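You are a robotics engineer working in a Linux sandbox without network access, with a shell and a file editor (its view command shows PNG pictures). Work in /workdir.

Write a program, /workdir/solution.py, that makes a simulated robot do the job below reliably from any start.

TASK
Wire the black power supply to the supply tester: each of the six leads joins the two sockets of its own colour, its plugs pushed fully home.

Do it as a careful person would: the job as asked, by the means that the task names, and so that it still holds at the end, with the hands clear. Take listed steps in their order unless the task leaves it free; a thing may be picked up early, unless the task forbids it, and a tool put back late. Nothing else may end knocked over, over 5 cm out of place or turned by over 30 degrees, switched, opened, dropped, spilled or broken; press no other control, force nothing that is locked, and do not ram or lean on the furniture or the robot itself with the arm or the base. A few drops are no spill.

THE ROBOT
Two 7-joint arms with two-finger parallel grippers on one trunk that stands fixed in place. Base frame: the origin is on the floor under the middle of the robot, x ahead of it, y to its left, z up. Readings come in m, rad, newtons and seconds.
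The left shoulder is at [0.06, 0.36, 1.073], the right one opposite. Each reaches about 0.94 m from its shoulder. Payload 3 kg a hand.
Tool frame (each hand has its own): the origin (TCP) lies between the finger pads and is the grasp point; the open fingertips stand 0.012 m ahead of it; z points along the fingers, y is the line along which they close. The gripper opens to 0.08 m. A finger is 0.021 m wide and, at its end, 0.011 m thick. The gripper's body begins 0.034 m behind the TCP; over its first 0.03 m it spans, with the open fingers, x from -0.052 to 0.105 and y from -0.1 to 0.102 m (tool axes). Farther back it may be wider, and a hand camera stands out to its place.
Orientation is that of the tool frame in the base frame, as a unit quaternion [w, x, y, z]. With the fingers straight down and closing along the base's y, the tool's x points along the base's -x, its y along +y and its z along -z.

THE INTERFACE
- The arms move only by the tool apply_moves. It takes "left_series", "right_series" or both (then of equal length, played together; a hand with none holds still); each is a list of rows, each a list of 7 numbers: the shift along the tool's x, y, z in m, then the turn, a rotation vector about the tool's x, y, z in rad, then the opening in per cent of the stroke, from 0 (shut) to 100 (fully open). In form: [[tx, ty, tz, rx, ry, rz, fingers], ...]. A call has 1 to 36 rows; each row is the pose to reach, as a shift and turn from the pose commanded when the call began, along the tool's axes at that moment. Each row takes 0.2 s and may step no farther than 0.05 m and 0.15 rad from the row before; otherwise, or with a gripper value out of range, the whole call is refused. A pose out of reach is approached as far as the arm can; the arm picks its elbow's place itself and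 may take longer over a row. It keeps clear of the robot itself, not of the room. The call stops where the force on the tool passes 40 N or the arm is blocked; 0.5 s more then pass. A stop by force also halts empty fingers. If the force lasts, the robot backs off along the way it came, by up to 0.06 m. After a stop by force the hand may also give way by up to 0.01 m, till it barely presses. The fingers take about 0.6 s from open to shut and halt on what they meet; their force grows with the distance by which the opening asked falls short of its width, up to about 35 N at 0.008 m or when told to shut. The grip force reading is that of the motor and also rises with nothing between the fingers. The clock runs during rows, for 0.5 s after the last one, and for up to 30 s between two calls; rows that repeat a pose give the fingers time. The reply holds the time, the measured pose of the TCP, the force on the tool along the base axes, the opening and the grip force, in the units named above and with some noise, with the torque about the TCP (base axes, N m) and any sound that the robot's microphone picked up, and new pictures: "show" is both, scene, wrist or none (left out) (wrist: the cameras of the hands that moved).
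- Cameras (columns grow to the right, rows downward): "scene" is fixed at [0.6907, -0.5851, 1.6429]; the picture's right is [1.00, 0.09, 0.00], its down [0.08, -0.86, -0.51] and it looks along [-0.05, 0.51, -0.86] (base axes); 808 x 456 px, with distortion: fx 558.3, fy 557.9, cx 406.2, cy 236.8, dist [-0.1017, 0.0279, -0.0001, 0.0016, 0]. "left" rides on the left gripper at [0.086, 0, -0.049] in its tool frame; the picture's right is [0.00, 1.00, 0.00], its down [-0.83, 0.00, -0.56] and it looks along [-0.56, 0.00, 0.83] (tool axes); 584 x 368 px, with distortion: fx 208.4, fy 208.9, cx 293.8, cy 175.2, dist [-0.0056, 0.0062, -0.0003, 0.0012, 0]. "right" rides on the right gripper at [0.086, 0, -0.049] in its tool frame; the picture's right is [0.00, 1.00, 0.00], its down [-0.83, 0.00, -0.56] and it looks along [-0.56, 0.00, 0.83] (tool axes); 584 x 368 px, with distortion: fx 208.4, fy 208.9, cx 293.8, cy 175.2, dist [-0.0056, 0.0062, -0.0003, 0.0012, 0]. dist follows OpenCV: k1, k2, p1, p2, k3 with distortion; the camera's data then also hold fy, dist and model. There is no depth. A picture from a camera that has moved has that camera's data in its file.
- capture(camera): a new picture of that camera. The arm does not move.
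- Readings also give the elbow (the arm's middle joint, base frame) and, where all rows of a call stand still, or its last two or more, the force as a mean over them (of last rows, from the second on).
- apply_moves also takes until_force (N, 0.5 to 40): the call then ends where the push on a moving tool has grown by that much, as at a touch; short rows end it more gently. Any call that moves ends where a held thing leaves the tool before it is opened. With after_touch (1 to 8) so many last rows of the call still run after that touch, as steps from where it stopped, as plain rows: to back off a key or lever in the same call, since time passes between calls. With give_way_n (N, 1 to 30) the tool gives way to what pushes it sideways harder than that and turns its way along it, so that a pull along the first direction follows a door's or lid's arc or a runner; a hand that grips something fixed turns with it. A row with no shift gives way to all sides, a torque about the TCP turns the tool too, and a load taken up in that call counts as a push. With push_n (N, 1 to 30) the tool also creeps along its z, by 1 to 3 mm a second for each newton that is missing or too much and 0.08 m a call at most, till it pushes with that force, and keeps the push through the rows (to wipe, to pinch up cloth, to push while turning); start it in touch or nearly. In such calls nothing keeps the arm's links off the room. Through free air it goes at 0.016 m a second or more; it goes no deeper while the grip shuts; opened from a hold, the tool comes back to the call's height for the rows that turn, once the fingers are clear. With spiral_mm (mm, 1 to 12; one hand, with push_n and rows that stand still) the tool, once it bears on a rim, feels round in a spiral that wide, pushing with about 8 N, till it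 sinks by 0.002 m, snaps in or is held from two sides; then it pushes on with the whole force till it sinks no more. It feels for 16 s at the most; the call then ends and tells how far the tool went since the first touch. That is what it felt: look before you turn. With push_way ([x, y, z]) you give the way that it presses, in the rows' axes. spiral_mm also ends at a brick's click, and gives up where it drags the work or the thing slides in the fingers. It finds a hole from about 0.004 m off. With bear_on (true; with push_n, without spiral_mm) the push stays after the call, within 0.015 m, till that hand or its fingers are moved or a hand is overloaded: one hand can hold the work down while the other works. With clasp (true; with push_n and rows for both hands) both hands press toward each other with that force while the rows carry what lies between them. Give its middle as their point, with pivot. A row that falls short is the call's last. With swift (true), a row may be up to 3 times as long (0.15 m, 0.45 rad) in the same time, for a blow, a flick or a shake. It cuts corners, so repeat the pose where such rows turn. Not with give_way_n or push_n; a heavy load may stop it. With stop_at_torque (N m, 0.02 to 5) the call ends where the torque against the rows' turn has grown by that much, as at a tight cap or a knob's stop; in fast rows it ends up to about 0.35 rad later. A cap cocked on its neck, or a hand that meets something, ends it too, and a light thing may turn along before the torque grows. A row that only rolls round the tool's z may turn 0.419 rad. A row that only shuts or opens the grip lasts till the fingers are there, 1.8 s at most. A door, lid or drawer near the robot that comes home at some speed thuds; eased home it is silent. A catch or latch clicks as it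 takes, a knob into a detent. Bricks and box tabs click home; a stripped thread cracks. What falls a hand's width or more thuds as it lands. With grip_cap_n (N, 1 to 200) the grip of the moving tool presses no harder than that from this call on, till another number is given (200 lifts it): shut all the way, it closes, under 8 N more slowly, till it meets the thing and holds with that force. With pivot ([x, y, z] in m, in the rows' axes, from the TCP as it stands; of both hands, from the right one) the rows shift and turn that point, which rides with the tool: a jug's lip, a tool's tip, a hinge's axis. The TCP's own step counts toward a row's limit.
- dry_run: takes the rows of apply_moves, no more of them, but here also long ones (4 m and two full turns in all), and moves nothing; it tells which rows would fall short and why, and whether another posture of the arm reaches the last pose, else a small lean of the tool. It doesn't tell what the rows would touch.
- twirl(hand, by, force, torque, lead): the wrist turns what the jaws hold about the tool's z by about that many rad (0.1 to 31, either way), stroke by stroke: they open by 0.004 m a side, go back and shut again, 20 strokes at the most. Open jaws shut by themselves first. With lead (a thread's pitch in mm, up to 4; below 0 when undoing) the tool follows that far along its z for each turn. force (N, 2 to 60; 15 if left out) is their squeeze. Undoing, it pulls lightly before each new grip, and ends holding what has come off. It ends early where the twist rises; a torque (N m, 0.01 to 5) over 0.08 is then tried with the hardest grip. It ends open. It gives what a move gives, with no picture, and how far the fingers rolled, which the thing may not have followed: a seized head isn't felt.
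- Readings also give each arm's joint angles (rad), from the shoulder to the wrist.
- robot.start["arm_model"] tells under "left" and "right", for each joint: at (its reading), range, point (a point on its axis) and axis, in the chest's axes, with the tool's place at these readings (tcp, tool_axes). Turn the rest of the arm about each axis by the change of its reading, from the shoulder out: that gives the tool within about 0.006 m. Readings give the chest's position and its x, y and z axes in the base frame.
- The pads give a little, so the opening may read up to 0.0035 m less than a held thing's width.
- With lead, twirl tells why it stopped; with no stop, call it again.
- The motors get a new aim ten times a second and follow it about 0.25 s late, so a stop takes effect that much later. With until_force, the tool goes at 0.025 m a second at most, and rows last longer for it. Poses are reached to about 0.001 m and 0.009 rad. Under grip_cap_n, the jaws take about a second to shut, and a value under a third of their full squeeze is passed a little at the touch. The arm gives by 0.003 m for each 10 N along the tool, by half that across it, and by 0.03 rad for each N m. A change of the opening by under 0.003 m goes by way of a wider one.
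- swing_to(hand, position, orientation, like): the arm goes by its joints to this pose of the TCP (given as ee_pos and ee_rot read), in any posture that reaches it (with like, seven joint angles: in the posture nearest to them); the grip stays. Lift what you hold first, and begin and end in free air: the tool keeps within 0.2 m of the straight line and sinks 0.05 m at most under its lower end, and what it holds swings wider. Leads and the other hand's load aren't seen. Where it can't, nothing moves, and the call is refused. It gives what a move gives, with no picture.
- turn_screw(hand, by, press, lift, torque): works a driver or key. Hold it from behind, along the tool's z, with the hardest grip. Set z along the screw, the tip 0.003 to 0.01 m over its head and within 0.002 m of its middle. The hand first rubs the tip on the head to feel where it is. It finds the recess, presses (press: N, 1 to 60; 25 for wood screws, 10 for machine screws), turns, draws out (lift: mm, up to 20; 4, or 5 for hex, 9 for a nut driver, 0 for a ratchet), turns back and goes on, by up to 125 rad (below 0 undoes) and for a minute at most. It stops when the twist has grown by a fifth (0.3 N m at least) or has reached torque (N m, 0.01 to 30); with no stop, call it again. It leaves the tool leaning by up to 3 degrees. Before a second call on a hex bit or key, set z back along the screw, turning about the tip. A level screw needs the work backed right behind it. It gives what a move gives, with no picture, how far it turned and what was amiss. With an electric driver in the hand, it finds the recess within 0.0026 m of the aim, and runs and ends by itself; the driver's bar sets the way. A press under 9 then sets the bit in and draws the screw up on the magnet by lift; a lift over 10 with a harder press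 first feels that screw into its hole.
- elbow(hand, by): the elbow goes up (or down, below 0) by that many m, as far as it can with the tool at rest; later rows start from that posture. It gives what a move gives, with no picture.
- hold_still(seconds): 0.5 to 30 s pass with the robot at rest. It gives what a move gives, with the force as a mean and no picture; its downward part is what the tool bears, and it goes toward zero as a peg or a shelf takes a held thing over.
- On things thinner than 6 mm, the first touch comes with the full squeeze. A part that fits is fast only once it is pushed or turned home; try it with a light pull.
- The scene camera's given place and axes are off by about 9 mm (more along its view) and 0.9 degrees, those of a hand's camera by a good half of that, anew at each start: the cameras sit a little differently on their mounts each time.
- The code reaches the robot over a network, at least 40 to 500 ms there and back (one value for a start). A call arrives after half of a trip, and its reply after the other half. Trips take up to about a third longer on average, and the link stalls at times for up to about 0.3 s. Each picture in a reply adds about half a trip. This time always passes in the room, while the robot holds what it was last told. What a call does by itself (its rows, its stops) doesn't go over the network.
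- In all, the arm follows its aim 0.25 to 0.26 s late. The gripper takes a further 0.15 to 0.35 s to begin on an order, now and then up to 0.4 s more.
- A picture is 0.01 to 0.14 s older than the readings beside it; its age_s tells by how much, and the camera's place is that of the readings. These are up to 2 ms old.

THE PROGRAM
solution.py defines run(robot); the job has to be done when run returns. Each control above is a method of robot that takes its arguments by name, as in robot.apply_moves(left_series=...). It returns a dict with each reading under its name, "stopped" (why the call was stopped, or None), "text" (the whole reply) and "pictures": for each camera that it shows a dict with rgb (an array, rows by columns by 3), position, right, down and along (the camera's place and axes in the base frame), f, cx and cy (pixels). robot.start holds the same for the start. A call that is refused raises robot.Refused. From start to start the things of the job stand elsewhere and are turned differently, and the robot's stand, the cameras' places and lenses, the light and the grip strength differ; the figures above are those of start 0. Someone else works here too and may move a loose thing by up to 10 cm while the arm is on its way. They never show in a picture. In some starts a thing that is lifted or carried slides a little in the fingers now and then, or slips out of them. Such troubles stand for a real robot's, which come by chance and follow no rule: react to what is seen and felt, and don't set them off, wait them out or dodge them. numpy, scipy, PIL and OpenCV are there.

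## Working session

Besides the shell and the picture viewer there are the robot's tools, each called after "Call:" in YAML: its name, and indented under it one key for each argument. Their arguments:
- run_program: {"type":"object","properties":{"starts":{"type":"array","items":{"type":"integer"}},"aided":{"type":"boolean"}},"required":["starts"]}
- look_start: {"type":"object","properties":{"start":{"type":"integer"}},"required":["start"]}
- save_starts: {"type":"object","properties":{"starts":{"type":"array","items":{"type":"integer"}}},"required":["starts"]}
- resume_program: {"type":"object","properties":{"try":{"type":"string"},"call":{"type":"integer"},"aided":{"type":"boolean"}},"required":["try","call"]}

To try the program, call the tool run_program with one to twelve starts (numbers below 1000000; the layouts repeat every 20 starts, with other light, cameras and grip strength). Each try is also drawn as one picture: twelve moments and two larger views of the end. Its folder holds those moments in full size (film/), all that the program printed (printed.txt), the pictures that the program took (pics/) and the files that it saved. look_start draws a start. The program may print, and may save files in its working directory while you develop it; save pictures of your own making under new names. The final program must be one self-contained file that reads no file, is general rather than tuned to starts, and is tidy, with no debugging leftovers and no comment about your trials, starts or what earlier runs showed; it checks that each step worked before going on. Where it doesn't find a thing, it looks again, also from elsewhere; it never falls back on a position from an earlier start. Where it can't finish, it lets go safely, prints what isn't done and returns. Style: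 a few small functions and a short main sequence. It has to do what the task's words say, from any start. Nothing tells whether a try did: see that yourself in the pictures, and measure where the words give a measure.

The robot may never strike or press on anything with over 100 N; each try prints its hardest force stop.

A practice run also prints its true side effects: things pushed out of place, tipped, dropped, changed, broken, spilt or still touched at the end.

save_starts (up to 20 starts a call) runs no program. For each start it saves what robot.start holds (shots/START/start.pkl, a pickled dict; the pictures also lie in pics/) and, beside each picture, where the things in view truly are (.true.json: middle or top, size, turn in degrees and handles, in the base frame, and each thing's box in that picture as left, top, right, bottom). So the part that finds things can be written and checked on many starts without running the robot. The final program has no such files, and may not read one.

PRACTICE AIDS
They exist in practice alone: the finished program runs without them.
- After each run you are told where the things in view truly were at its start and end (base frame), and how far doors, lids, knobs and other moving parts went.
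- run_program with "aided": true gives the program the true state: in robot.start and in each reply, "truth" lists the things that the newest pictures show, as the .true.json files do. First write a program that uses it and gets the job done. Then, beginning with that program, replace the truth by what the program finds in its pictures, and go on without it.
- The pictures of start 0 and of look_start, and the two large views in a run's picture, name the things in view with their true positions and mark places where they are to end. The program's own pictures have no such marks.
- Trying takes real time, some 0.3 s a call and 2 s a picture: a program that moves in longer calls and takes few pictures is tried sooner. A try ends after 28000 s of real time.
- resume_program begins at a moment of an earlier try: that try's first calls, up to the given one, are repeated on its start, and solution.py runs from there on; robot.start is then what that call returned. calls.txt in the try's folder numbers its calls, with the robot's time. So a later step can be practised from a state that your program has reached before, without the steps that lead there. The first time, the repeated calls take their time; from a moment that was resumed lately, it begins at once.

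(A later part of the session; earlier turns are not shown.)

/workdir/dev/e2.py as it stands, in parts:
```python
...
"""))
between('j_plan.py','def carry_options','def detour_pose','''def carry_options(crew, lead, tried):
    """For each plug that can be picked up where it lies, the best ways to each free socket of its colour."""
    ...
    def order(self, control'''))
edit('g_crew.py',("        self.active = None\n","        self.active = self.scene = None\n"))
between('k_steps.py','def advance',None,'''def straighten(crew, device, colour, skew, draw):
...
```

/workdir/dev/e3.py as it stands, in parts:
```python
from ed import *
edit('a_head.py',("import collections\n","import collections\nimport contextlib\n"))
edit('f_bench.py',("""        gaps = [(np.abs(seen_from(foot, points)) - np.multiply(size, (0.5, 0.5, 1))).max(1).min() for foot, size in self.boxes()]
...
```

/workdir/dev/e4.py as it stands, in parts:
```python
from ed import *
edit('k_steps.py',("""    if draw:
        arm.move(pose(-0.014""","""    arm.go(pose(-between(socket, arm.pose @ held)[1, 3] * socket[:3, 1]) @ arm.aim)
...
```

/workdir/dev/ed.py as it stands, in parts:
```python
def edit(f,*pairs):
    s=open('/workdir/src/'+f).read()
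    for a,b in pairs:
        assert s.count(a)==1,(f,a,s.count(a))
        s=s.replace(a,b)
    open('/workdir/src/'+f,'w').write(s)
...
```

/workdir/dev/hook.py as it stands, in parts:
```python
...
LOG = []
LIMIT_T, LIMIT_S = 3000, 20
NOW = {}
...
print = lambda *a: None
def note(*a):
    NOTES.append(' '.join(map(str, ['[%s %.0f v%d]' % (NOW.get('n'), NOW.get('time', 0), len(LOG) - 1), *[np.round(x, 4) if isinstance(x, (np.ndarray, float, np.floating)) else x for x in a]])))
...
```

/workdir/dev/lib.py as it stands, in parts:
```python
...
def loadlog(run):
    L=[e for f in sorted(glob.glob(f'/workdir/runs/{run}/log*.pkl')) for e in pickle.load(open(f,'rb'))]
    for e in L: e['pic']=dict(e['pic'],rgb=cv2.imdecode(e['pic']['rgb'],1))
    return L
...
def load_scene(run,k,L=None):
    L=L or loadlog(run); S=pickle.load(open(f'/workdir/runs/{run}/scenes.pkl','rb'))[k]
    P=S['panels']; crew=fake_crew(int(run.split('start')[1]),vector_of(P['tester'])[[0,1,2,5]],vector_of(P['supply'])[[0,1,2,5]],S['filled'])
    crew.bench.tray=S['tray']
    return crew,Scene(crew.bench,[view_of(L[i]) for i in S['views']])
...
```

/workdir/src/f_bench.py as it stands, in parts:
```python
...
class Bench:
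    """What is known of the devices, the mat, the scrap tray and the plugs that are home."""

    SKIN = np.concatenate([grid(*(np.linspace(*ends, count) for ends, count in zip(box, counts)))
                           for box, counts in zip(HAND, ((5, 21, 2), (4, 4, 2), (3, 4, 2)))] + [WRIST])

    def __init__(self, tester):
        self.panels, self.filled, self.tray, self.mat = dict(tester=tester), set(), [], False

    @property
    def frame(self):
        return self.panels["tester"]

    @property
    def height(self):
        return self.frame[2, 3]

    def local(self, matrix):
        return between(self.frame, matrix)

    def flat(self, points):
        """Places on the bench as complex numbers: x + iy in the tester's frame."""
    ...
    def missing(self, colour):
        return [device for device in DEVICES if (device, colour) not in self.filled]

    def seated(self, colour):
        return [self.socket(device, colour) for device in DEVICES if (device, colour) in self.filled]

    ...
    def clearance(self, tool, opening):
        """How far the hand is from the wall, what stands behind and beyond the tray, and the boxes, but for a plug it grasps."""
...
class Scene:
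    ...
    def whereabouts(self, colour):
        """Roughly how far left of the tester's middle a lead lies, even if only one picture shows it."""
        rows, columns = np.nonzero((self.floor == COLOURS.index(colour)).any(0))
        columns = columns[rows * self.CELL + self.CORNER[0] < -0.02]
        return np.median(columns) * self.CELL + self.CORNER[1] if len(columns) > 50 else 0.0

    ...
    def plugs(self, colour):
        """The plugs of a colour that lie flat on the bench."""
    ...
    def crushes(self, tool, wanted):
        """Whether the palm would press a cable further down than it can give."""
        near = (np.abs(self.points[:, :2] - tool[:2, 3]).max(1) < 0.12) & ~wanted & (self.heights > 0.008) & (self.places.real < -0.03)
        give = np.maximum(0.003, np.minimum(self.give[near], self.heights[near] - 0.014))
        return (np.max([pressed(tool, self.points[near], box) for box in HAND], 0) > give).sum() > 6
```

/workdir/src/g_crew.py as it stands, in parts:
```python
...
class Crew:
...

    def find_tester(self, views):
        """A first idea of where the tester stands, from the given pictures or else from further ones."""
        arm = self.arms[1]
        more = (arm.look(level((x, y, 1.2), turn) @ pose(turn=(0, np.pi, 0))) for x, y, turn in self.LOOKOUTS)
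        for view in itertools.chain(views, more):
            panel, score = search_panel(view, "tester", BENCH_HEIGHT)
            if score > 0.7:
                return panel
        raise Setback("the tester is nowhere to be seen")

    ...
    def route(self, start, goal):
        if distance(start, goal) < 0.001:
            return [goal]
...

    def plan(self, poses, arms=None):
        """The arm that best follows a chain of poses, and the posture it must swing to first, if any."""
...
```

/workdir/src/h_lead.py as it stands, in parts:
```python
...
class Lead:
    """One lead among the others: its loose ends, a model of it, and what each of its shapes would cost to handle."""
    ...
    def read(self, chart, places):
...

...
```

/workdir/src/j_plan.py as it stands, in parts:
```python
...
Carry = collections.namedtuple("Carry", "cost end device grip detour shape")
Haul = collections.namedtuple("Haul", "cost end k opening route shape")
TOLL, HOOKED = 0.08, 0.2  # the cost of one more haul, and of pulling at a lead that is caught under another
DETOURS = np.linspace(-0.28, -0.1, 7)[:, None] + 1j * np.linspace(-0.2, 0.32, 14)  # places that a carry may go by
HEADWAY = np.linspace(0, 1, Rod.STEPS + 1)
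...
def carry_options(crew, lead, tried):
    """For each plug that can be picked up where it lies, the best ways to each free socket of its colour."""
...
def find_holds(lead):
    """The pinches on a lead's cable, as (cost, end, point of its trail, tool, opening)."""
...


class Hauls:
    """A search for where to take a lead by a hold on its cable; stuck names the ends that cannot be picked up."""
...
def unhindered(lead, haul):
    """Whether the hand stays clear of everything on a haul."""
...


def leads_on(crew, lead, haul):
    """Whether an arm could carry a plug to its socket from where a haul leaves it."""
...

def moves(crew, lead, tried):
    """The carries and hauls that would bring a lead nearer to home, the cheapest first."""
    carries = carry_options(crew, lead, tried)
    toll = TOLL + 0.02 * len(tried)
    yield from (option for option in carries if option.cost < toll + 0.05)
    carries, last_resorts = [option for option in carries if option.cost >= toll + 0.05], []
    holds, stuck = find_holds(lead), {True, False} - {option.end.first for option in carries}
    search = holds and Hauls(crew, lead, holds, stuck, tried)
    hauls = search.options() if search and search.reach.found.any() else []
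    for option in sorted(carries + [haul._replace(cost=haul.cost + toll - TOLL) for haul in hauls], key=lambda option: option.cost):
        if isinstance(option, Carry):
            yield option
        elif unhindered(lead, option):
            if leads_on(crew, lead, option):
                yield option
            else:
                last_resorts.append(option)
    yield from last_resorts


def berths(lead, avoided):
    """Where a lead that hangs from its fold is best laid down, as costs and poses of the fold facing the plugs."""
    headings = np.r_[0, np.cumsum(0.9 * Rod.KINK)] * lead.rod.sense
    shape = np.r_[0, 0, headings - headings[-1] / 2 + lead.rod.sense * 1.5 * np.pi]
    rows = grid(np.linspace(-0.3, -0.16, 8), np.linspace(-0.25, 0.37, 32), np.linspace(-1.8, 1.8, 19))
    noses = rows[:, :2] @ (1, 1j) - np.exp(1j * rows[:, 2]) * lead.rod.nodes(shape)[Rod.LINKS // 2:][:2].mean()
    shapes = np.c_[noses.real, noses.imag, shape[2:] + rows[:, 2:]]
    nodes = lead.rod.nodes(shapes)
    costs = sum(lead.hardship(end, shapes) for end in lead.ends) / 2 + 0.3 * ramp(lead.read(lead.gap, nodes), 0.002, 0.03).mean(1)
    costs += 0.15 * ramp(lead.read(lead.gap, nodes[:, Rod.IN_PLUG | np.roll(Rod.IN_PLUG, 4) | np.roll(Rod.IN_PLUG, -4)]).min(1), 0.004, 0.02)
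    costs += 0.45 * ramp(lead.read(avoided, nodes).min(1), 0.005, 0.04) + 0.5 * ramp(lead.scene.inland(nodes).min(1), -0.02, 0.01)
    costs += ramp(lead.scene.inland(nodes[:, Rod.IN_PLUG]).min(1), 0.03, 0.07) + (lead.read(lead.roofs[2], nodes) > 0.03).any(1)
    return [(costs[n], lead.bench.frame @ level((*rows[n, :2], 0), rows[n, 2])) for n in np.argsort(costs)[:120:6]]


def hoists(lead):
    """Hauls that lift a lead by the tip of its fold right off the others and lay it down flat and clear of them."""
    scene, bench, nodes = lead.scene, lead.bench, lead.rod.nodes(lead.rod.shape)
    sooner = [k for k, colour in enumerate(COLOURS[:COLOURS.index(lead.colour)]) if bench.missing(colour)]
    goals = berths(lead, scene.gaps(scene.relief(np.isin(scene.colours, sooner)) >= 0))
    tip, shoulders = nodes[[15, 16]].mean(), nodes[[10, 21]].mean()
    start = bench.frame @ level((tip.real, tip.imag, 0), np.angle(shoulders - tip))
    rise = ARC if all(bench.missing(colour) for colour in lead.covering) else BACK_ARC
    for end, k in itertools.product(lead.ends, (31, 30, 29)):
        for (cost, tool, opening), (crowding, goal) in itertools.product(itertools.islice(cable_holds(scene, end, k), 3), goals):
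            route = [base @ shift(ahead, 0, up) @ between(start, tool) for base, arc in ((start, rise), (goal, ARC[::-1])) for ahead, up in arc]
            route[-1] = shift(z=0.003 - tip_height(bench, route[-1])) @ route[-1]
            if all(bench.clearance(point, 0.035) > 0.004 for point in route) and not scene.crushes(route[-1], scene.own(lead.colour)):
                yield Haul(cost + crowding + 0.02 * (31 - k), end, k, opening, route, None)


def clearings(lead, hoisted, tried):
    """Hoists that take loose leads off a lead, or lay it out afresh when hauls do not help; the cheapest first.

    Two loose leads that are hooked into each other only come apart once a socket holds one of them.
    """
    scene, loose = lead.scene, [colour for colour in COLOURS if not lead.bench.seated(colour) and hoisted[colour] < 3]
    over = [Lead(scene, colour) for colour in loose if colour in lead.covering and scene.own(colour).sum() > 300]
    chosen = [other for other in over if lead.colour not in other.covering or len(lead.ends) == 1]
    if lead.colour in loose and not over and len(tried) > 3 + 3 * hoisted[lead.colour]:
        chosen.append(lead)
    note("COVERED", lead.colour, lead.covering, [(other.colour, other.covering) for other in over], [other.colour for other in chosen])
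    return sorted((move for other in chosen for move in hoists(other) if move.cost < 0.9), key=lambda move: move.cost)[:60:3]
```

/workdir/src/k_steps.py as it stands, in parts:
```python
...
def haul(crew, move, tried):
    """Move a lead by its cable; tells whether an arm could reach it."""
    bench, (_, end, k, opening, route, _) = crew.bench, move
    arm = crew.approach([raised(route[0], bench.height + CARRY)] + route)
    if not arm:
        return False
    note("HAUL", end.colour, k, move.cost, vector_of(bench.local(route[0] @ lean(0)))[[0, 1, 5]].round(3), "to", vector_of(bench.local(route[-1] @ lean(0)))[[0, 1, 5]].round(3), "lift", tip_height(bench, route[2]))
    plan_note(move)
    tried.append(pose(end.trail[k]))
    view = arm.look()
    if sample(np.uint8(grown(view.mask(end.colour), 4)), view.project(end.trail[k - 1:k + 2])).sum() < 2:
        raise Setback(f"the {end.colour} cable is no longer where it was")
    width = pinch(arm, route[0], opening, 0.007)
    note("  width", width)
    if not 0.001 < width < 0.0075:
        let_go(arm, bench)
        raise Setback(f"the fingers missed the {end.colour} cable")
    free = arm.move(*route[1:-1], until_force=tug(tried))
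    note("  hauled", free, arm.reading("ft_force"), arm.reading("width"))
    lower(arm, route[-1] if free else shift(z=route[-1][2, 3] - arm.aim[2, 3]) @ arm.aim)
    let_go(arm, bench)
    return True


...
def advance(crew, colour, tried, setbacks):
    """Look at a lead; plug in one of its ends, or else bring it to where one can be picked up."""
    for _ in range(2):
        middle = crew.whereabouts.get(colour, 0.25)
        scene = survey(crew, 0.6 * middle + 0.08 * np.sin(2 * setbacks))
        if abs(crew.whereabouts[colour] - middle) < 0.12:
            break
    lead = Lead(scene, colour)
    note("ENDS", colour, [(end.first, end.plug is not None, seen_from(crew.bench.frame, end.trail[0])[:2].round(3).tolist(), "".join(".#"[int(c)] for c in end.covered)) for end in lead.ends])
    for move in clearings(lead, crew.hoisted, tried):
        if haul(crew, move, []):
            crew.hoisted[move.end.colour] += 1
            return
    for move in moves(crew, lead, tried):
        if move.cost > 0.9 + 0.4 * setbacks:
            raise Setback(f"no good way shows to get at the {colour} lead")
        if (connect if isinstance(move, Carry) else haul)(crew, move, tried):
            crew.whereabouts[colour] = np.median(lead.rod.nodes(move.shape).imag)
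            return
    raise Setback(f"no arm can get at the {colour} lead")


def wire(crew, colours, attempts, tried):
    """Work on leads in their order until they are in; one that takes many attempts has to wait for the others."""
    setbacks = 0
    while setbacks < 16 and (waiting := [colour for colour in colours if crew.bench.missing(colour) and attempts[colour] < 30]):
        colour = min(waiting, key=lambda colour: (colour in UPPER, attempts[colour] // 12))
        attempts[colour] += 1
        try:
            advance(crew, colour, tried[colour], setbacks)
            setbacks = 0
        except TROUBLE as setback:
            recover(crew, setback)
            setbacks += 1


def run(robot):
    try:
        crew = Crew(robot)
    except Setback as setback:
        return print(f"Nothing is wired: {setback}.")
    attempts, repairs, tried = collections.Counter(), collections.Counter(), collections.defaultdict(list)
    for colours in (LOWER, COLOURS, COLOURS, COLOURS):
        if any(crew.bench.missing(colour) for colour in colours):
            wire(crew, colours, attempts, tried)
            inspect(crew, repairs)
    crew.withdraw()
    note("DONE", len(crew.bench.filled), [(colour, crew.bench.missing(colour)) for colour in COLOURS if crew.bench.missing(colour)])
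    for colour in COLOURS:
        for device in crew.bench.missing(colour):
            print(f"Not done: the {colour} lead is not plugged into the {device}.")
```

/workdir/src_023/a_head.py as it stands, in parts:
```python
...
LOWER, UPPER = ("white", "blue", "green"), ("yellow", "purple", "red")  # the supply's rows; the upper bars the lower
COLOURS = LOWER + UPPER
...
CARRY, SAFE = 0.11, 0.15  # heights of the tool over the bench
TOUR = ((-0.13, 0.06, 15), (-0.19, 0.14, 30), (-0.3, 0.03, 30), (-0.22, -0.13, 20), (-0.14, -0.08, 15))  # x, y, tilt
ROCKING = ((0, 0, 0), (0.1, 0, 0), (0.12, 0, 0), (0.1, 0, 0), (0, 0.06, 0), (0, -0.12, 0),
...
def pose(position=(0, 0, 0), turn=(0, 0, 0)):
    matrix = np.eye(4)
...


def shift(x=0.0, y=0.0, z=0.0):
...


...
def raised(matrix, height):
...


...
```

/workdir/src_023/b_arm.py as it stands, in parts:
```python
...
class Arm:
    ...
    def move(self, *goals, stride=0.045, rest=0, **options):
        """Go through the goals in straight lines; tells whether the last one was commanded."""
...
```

```bash
cd /workdir/dev; ls ../runs/026_start1; cat > /tmp/e1.py <<'E'
from ed import *
s=open('/workdir/src/j_plan.py').read()
i=s.index('def moves(crew'); j=s.index('def berths(')
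k=s.index('def clearings(')
s=s[:i]+s[j:k]+'''def clearings(lead, over, hoisted):
    """The hoists that take loose leads off a lead; two that are hooked together only part once a socket holds one."""
    others = [Lead(lead.scene, colour) for colour in over if hoisted[colour] < 3]
    others = [other for other in others if lead.colour not in other.covering or len(lead.ends) == 1]
    note("COVERED", lead.colour, lead.covering, over, [other.colour for other in others])
    return (hoist for other in others for hoist in hoists(other) if hoist.cost < 0.85 and unhindered(other, hoist))


def moves(crew, lead, tried):
    """The moves that would bring a lead nearer to home, the most promising first."""
    over = [colour for colour in COLOURS if colour in lead.covering and not lead.bench.seated(colour) and lead.scene.own(colour).sum() > 300]
    yield from clearings(lead, over, crew.hoisted)
    carries = carry_options(crew, lead, tried)
    toll = TOLL + 0.02 * len(tried)
    yield from (option for option in carries if option.cost < toll + 0.05)
    carries, last_resorts = [option for option in carries if option.cost >= toll + 0.05], []
    holds, stuck = find_holds(lead), {True, False} - {option.end.first for option in carries}
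    search = holds and Hauls(crew, lead, holds, stuck, tried)
    hauls = search.options() if search and search.reach.found.any() else []
    if len(lead.ends) == 2 and not over and len(tried) > 1 + 3 * crew.hoisted[lead.colour]:
        hauls += [hoist._replace(cost=hoist.cost + 0.25) for hoist in hoists(lead)]
    for option in sorted(carries + [haul._replace(cost=haul.cost + toll - TOLL) for haul in hauls], key=lambda option: option.cost):
        if isinstance(option, Carry):
            yield option
        elif unhindered(lead, option):
            if leads_on(crew, lead, option):
                yield option
            else:
                last_resorts.append(option)
    yield from last_resorts
'''
open('/workdir/src/j_plan.py','w').write(s)
edit('j_plan.py',
('''Haul = collections.namedtuple("Haul", "cost end k opening route shape")
''','''Haul = collections.namedtuple("Haul", "cost end k opening route shape")
Hoist = collections.namedtuple("Hoist", Haul._fields)
'''),
('''"""Where a lead that hangs from its fold is best laid down, as costs and poses of the fold facing the plugs."""''','''"""Where a lead that hangs from its fold is best laid down, as (cost, pose of the fold facing the plugs, shape)."""'''),
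("rows[n, 2])) for n in","rows[n, 2]), shapes[n]) for n in"),
('''and lay it down flat and clear of them."""
    scene, bench, nodes = lead.scene, lead.bench, lead.rod.nodes(lead.rod.shape)
''','''and lay it down flat, the cheapest first."""
    scene, bench, nodes, options = lead.scene, lead.bench, lead.rod.nodes(lead.rod.shape), []
'''),
("(crowding, goal) in","(crowding, goal, shape) in"),
("""            if all(bench.clearance(point, 0.035) > 0.004 for point in route) and not scene.crushes(route[-1], scene.own(lead.colour)):
                yield Haul(cost + crowding + 0.02 * (31 - k), end, k, opening, route, None)
""","""            if all(bench.clearance(point, 0.035) > 0.004 for point in route):
                options.append(Hoist(cost + crowding + 0.02 * (31 - k), end, k, opening, route, shape))
    return sorted(options, key=lambda option: option.cost)[:90:3]
"""))
edit('k_steps.py',
("""    for move in clearings(lead, crew.hoisted, tried):
        if haul(crew, move, []):
            crew.hoisted[move.end.colour] += 1
            return
""",""),
("""            crew.whereabouts[colour] = np.median(lead.rod.nodes(move.shape).imag)
""","""            crew.whereabouts[move.end.colour] = np.median(lead.rod.nodes(move.shape).imag)
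"""),
("""    tried.append(pose(end.trail[k]))
""","""    tried.append(pose(end.trail[k]))
    crew.hoisted[end.colour] += isinstance(move, Hoist)
"""),
("""    note("HAUL", end.colour""","""    note("HOIST" if isinstance(move, Hoist) else "HAUL", end.colour"""),
("""    while setbacks < 16 and (waiting := [colour for colour in colours if crew.bench.missing(colour) and attempts[colour] < 30]):
""","""    while setbacks < 16 and crew.patient and (waiting := [colour for colour in colours if crew.bench.missing(colour)]):
"""),
("""        if any(crew.bench.missing(colour) for colour in colours):
""","""        if crew.patient and any(crew.bench.missing(colour) for colour in colours):
"""),
("""        colour = min(waiting, key=lambda colour: (colour in UPPER, attempts[colour] // 12))""","""        colour = min(waiting, key=lambda colour: attempts[colour] // 12 + 2 * (colour in UPPER))"""),
)
edit('g_crew.py',("""    def find_tester(""","""    @property
    def patient(self):
        return max(arm.reply["time"] for arm in self.arms) < PATIENCE

    def find_tester("""))
edit('a_head.py',("TOUR = (","PATIENCE = 3200  # seconds after which no further move is begun\nTOUR = ("))
E
PYTHONPATH=. python /tmp/e1.py; cat st.py; cat smoke.py
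```

```text
calls.txt
film
film.png
pics
printed.txt
solution.py
# compact story from notes
import sys,re
for run in sys.argv[1:]:
    out=[]
    for l in open(f'/workdir/runs/{run}/notes.txt'):
        w=l.split()
        if len(w)<4: continue
        if w[3]=='SCENE': out.append('.')
        elif w[3]=='HAUL': out.append('H%s%s(%.1f) '%(w[4][0],w[5],float(w[6])))
        elif w[3]=='PICK': out.append('P%s%s%s '%(w[4][0],w[5][0],'(%.1f)'%float(w[6]) if float(w[6])>.25 else ''))
        elif w[3]=='SETBACK': out.append('<%s> '%('nogood' if 'no good' in l else ' '.join(w[5:11])[:28]))
        elif w[3]=='pushed' and w[4]=='False': out.append('x ')
        elif w[3]=='rocked': out.append('rock%s '%w[4][0])
        elif w[3]=='hauled' and w[4]=='False': out.append('! ')
        elif w[3]=='RESEAT' and w[4] in('supply','tester'): out.append('R%s%s%s '%(w[5][0],w[4][0],'' if w[-1]=='True' else '-'))
        elif w[3] in('GONE','CRASH','TOPPLE'): out.append(w[3]+' ')
        elif w[3]=='DONE': out.append('DONE%s %ss'%(w[4],w[1]))
        elif 'thud' in l or ' pop ' in l: out.append('*%s* '%w[4])
    print(run[9:],''.join(out))
from lib import *
import lib, traceback as _t
lib._tb=_t
lib.note=lambda *a: print(*[np.round(x,3) if isinstance(x,(np.ndarray,float)) else x for x in a]) if a[0].strip().split()[0] in ('RESEAT','SETBACK','PICK','HAUL','DONE','SKEWS','pushed') else None
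run_,k=sys.argv[1].split(':'); crew,sc=load_scene(run_,int(k)); POP=[0]
class Mock:
    Refused=KeyError
    def __init__(s,st): s.r=dict(st); s.r['stopped']=None
    def put(s,h,P): s.r[h+'_ee_pos']=P[:3,3]; s.r[h+'_ee_rot']=np.roll(Rotation.from_matrix(P[:3,:3]).as_quat(),1)
    def apply_moves(s,left_series=None,right_series=None,**kw):
        h='left' if left_series else 'right'; rows=np.array(left_series or right_series); assert len(rows)<=36
        d=np.diff(np.r_[[np.zeros(7)],rows],axis=0); assert np.linalg.norm(d[:,:3],axis=1).max()<=.05
        s.put(h,nudged(rpose(s.r,h),rows[-1,:6])); s.r[h+'_width']=max(rows[-1,6]*.0008,s.w)
        s.r['heard']='snap' if 'spiral_mm' in kw else 'pop' if POP[0] else None
        a=[a for a in crew.arms if a.side==h][0]; s.r[h+'_joint angles']=a.chain.solve(rpose(s.r,h)[None],np.array([s.r[h+'_joint angles']]))[0][0]
        return dict(s.r)
    def swing_to(s,hand,position,orientation,like): s.r[hand+'_ee_pos']=position; s.r[hand+'_ee_rot']=orientation; s.r[hand+'_joint angles']=like; return dict(s.r)
m=Mock(crew.arms[0].reply); m.w=.0443
for a in crew.arms: a.robot=m; a.calibrated=True
def look(self,*g,**o):
    if g: self.go(*g,**o)
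    return sc.views[1]
Arm.look=look
def sv(crew,middle): crew.scene=sc; return sc
lib.survey=sv; lib.check_hold=lambda v,c,h,t:h; Bench.track=lambda *a:True
rep=collections.Counter(); inspect(crew,rep); POP[0]=1; inspect(crew,collections.Counter({('tester','white'):2})); POP[0]=0
m.w=.0195; wire(crew,('yellow',),collections.Counter(yellow=27),collections.defaultdict(list))
m.w=.0035; wire(crew,('red',),collections.Counter(red=28),collections.defaultdict(list))
```

```bash
cd /workdir/dev; cat > /tmp/e1.py <<'E'
from ed import *
edit('k_steps.py',
("""    while setbacks < 16 and crew.patient and (waiting := [colour for colour in colours if crew.bench.missing(colour)]):
""","""    while setbacks < 16 and crew.patient and (waiting := [colour for colour in colours if crew.bench.missing(colour) and attempts[colour] < 36]):
"""),
("attempts[colour] // 12 + 2 * (colour in UPPER))","(colour in UPPER, attempts[colour] // 12))"))
E
PYTHONPATH=. python /tmp/e1.py
sed -i "s/        elif w\[3\]=='PICK'/        elif w[3]=='HOIST': out.append('^%s%s(%.1f) '%(w[4][0],w[5],float(w[6])))\n&/" st.py
sed -i "s/LIMIT_T, LIMIT_S = 3000, 20/LIMIT_T, LIMIT_S = 3500, 25/" hook.py
cat > t63.py <<'E'
from lib import *
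import lib
lib.note=lambda *a: print('  ',*a) if a[0]=='COVERED' else None
for a in sys.argv[1:]:
    run,ks=a.split(':'); L=loadlog(run)
    for kc in ks.split(','):
        k=int(kc[:-1]); col=[c for c in COLOURS if c[0]==kc[-1]][0]
        crew,sc=load_scene(run,k,L); t=time.time(); lead=Lead(sc,col); print(run,kc)
        for n,m in enumerate(moves(crew,lead,[shift(5)]*(3 if k>20 else 0))):
            P=isinstance(m,Carry) or crew.plan([raised(m.route[0],sc.bench.height+CARRY)]+m.route)
            if P:
                print('    ',n,type(m).__name__,m.end.colour,round(m.cost,2),round(time.time()-t,1)); break
E
(python t63.py 023_start64:8g,10g 023_start66:4b,9b 023_start76:12y 023_start60:0w,2b,3b > /tmp/a1 2>&1 &  python t63.py 023_start77:2b,13g,24y,28y,30y 023_start75:0w,1w 023_start65:9y > /tmp/a2 2>&1; wait); cat /tmp/a1 /tmp/a2; sed -i "s/'PICK','HAUL'/'PICK','HAUL','HOIST'/; s/yellow=27/yellow=33/; s/red=28/red=34/" smoke.py; python smoke.py 019_start0:7 2>&1 | tail -12 | cut -c1-160
```

```text
023_start64 8g
   COVERED green {'yellow'} ['yellow'] ['yellow']
     0 Hoist yellow 0.18 7.6
023_start64 10g
   COVERED green {'yellow'} ['yellow'] ['yellow']
     0 Hoist yellow 0.28 8.7
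023_start66 4b
   COVERED blue {'red', 'white'} ['red'] ['red']
     0 Hoist red 0.6 11.3
023_start66 9b
   COVERED blue {'red'} ['red'] ['red']
     0 Hoist red 0.75 9.1
023_start76 12y
   COVERED yellow {'purple'} ['purple'] ['purple']
     0 Hoist purple 0.67 15.9
023_start60 0w
   COVERED white set() [] []
     0 Carry white 0.32 17.9
023_start60 2b
   COVERED blue {'red', 'white'} ['red'] []
     0 Carry blue 0.57 16.3
023_start60 3b
   COVERED blue {'red', 'white'} ['red'] ['red']
     0 Hoist red 0.57 9.7
023_start77 2b
   COVERED blue {'white', 'red'} ['red'] ['red']
     0 Hoist red 0.68 7.8
023_start77 13g
   COVERED green {'yellow'} ['yellow'] ['yellow']
     1 Hoist yellow 0.54 7.2
023_start77 24y
   COVERED yellow set() [] []
     6 Hoist yellow 0.37 26.7
023_start77 28y
   COVERED yellow set() [] []
     0 Haul yellow 0.32 22.9
023_start77 30y
   COVERED yellow set() [] []
     0 Hoist yellow 0.33 23.1
023_start75 0w
   COVERED white {'red'} ['red'] []
     0 Carry white 0.35 18.8
023_start75 1w
   COVERED white {'red'} ['red'] ['red']
     0 Hoist red 0.52 6.3
023_start65 9y
   COVERED yellow {'purple'} ['purple'] []
     0 Haul yellow 0.45 16.8
RESEAT tester white 0.007 True True True
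  RESEAT 0.044 True [ 0.8  0.6 -0.5] [-0.016  0.     0.    -0.     0.    -0.   ]
pushed True [-0.013  0.     0.    -0.     0.     0.   ] [ 0.988 -0.152 -0.5  ]
SKEWS {'sb': 0.0, 'sg': 0.0, 'sw': 0.0, 'tb': 1.4, 'tg': 2.7}
SKEWS {'sb': 0.0, 'sg': 0.0, 'sw': 0.0, 'tb': 1.4, 'tg': 2.7}
Traceback (most recent call last):
  File "/workdir/dev/smoke.py", line 27, in <module>
    m.w=.0195; wire(crew,('yellow',),collections.Counter(yellow=33),collections.defaultdict(list))
               ~~~~^^^^^^^^^^^^^^^^^^^^^^^^^^^^^^^^^^^^^^^^^^^^^^^^^^^^^^^^^^^^^^^^^^^^^^^^^^^^^^^
  File "sol", line 1931, in wire
  File "sol", line 1911, in advance
KeyError: 'yellow'
```

```bash
cd /workdir/dev; sed -i "s/def sv(crew,middle): crew.scene=sc; return sc/def sv(crew,middle): crew.scene=sc; crew.whereabouts={c:sc.whereabouts(c) for c in COLOURS}; return sc/; s/^rep=collections.Counter(); inspect.*//; s/yellow=33/yellow=35/; s/red=34/red=35/" smoke.py; cat >> smoke.py <<'E'
E
python smoke.py 019_start0:7 2>&1 | tail -8 | cut -c1-160; sed "s/^m.w=.0195.*//; s/('red',),collections.Counter(red=35)/('green',),collections.Counter(green=35)/" smoke.py > smoke2.py; echo "print(crew.hoisted, crew.whereabouts)" >> smoke2.py; python smoke2.py 023_start64:8 | cut -c1-250; cd ..; dev/mk; cp -r src src_027
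```

```text
HAUL yellow 9 0.409 [-0.143 -0.035  0.157] to [-0.261 -0.115  1.074] lift 0.012
SETBACK the fingers missed the yellow cable 
Trying again: the fingers missed the yellow cable.
SETBACK no good way shows to get at the red lead 
Trying again: no good way shows to get at the red lead.
HOIST yellow 31 0.18 [-0.266 -0.093  0.952] to [-0.28  -0.25   1.739] lift 0.13
Counter({'yellow': 1}) {'white': np.float64(0.15600000000000008), 'blue': np.float64(0.11800000000000005), 'green': np.float64(-0.01599999999999996), 'yellow': np.float64(-0.1946937222382629), 'purple': np.float64(0.02400000000000002), 'red': np.floa
```

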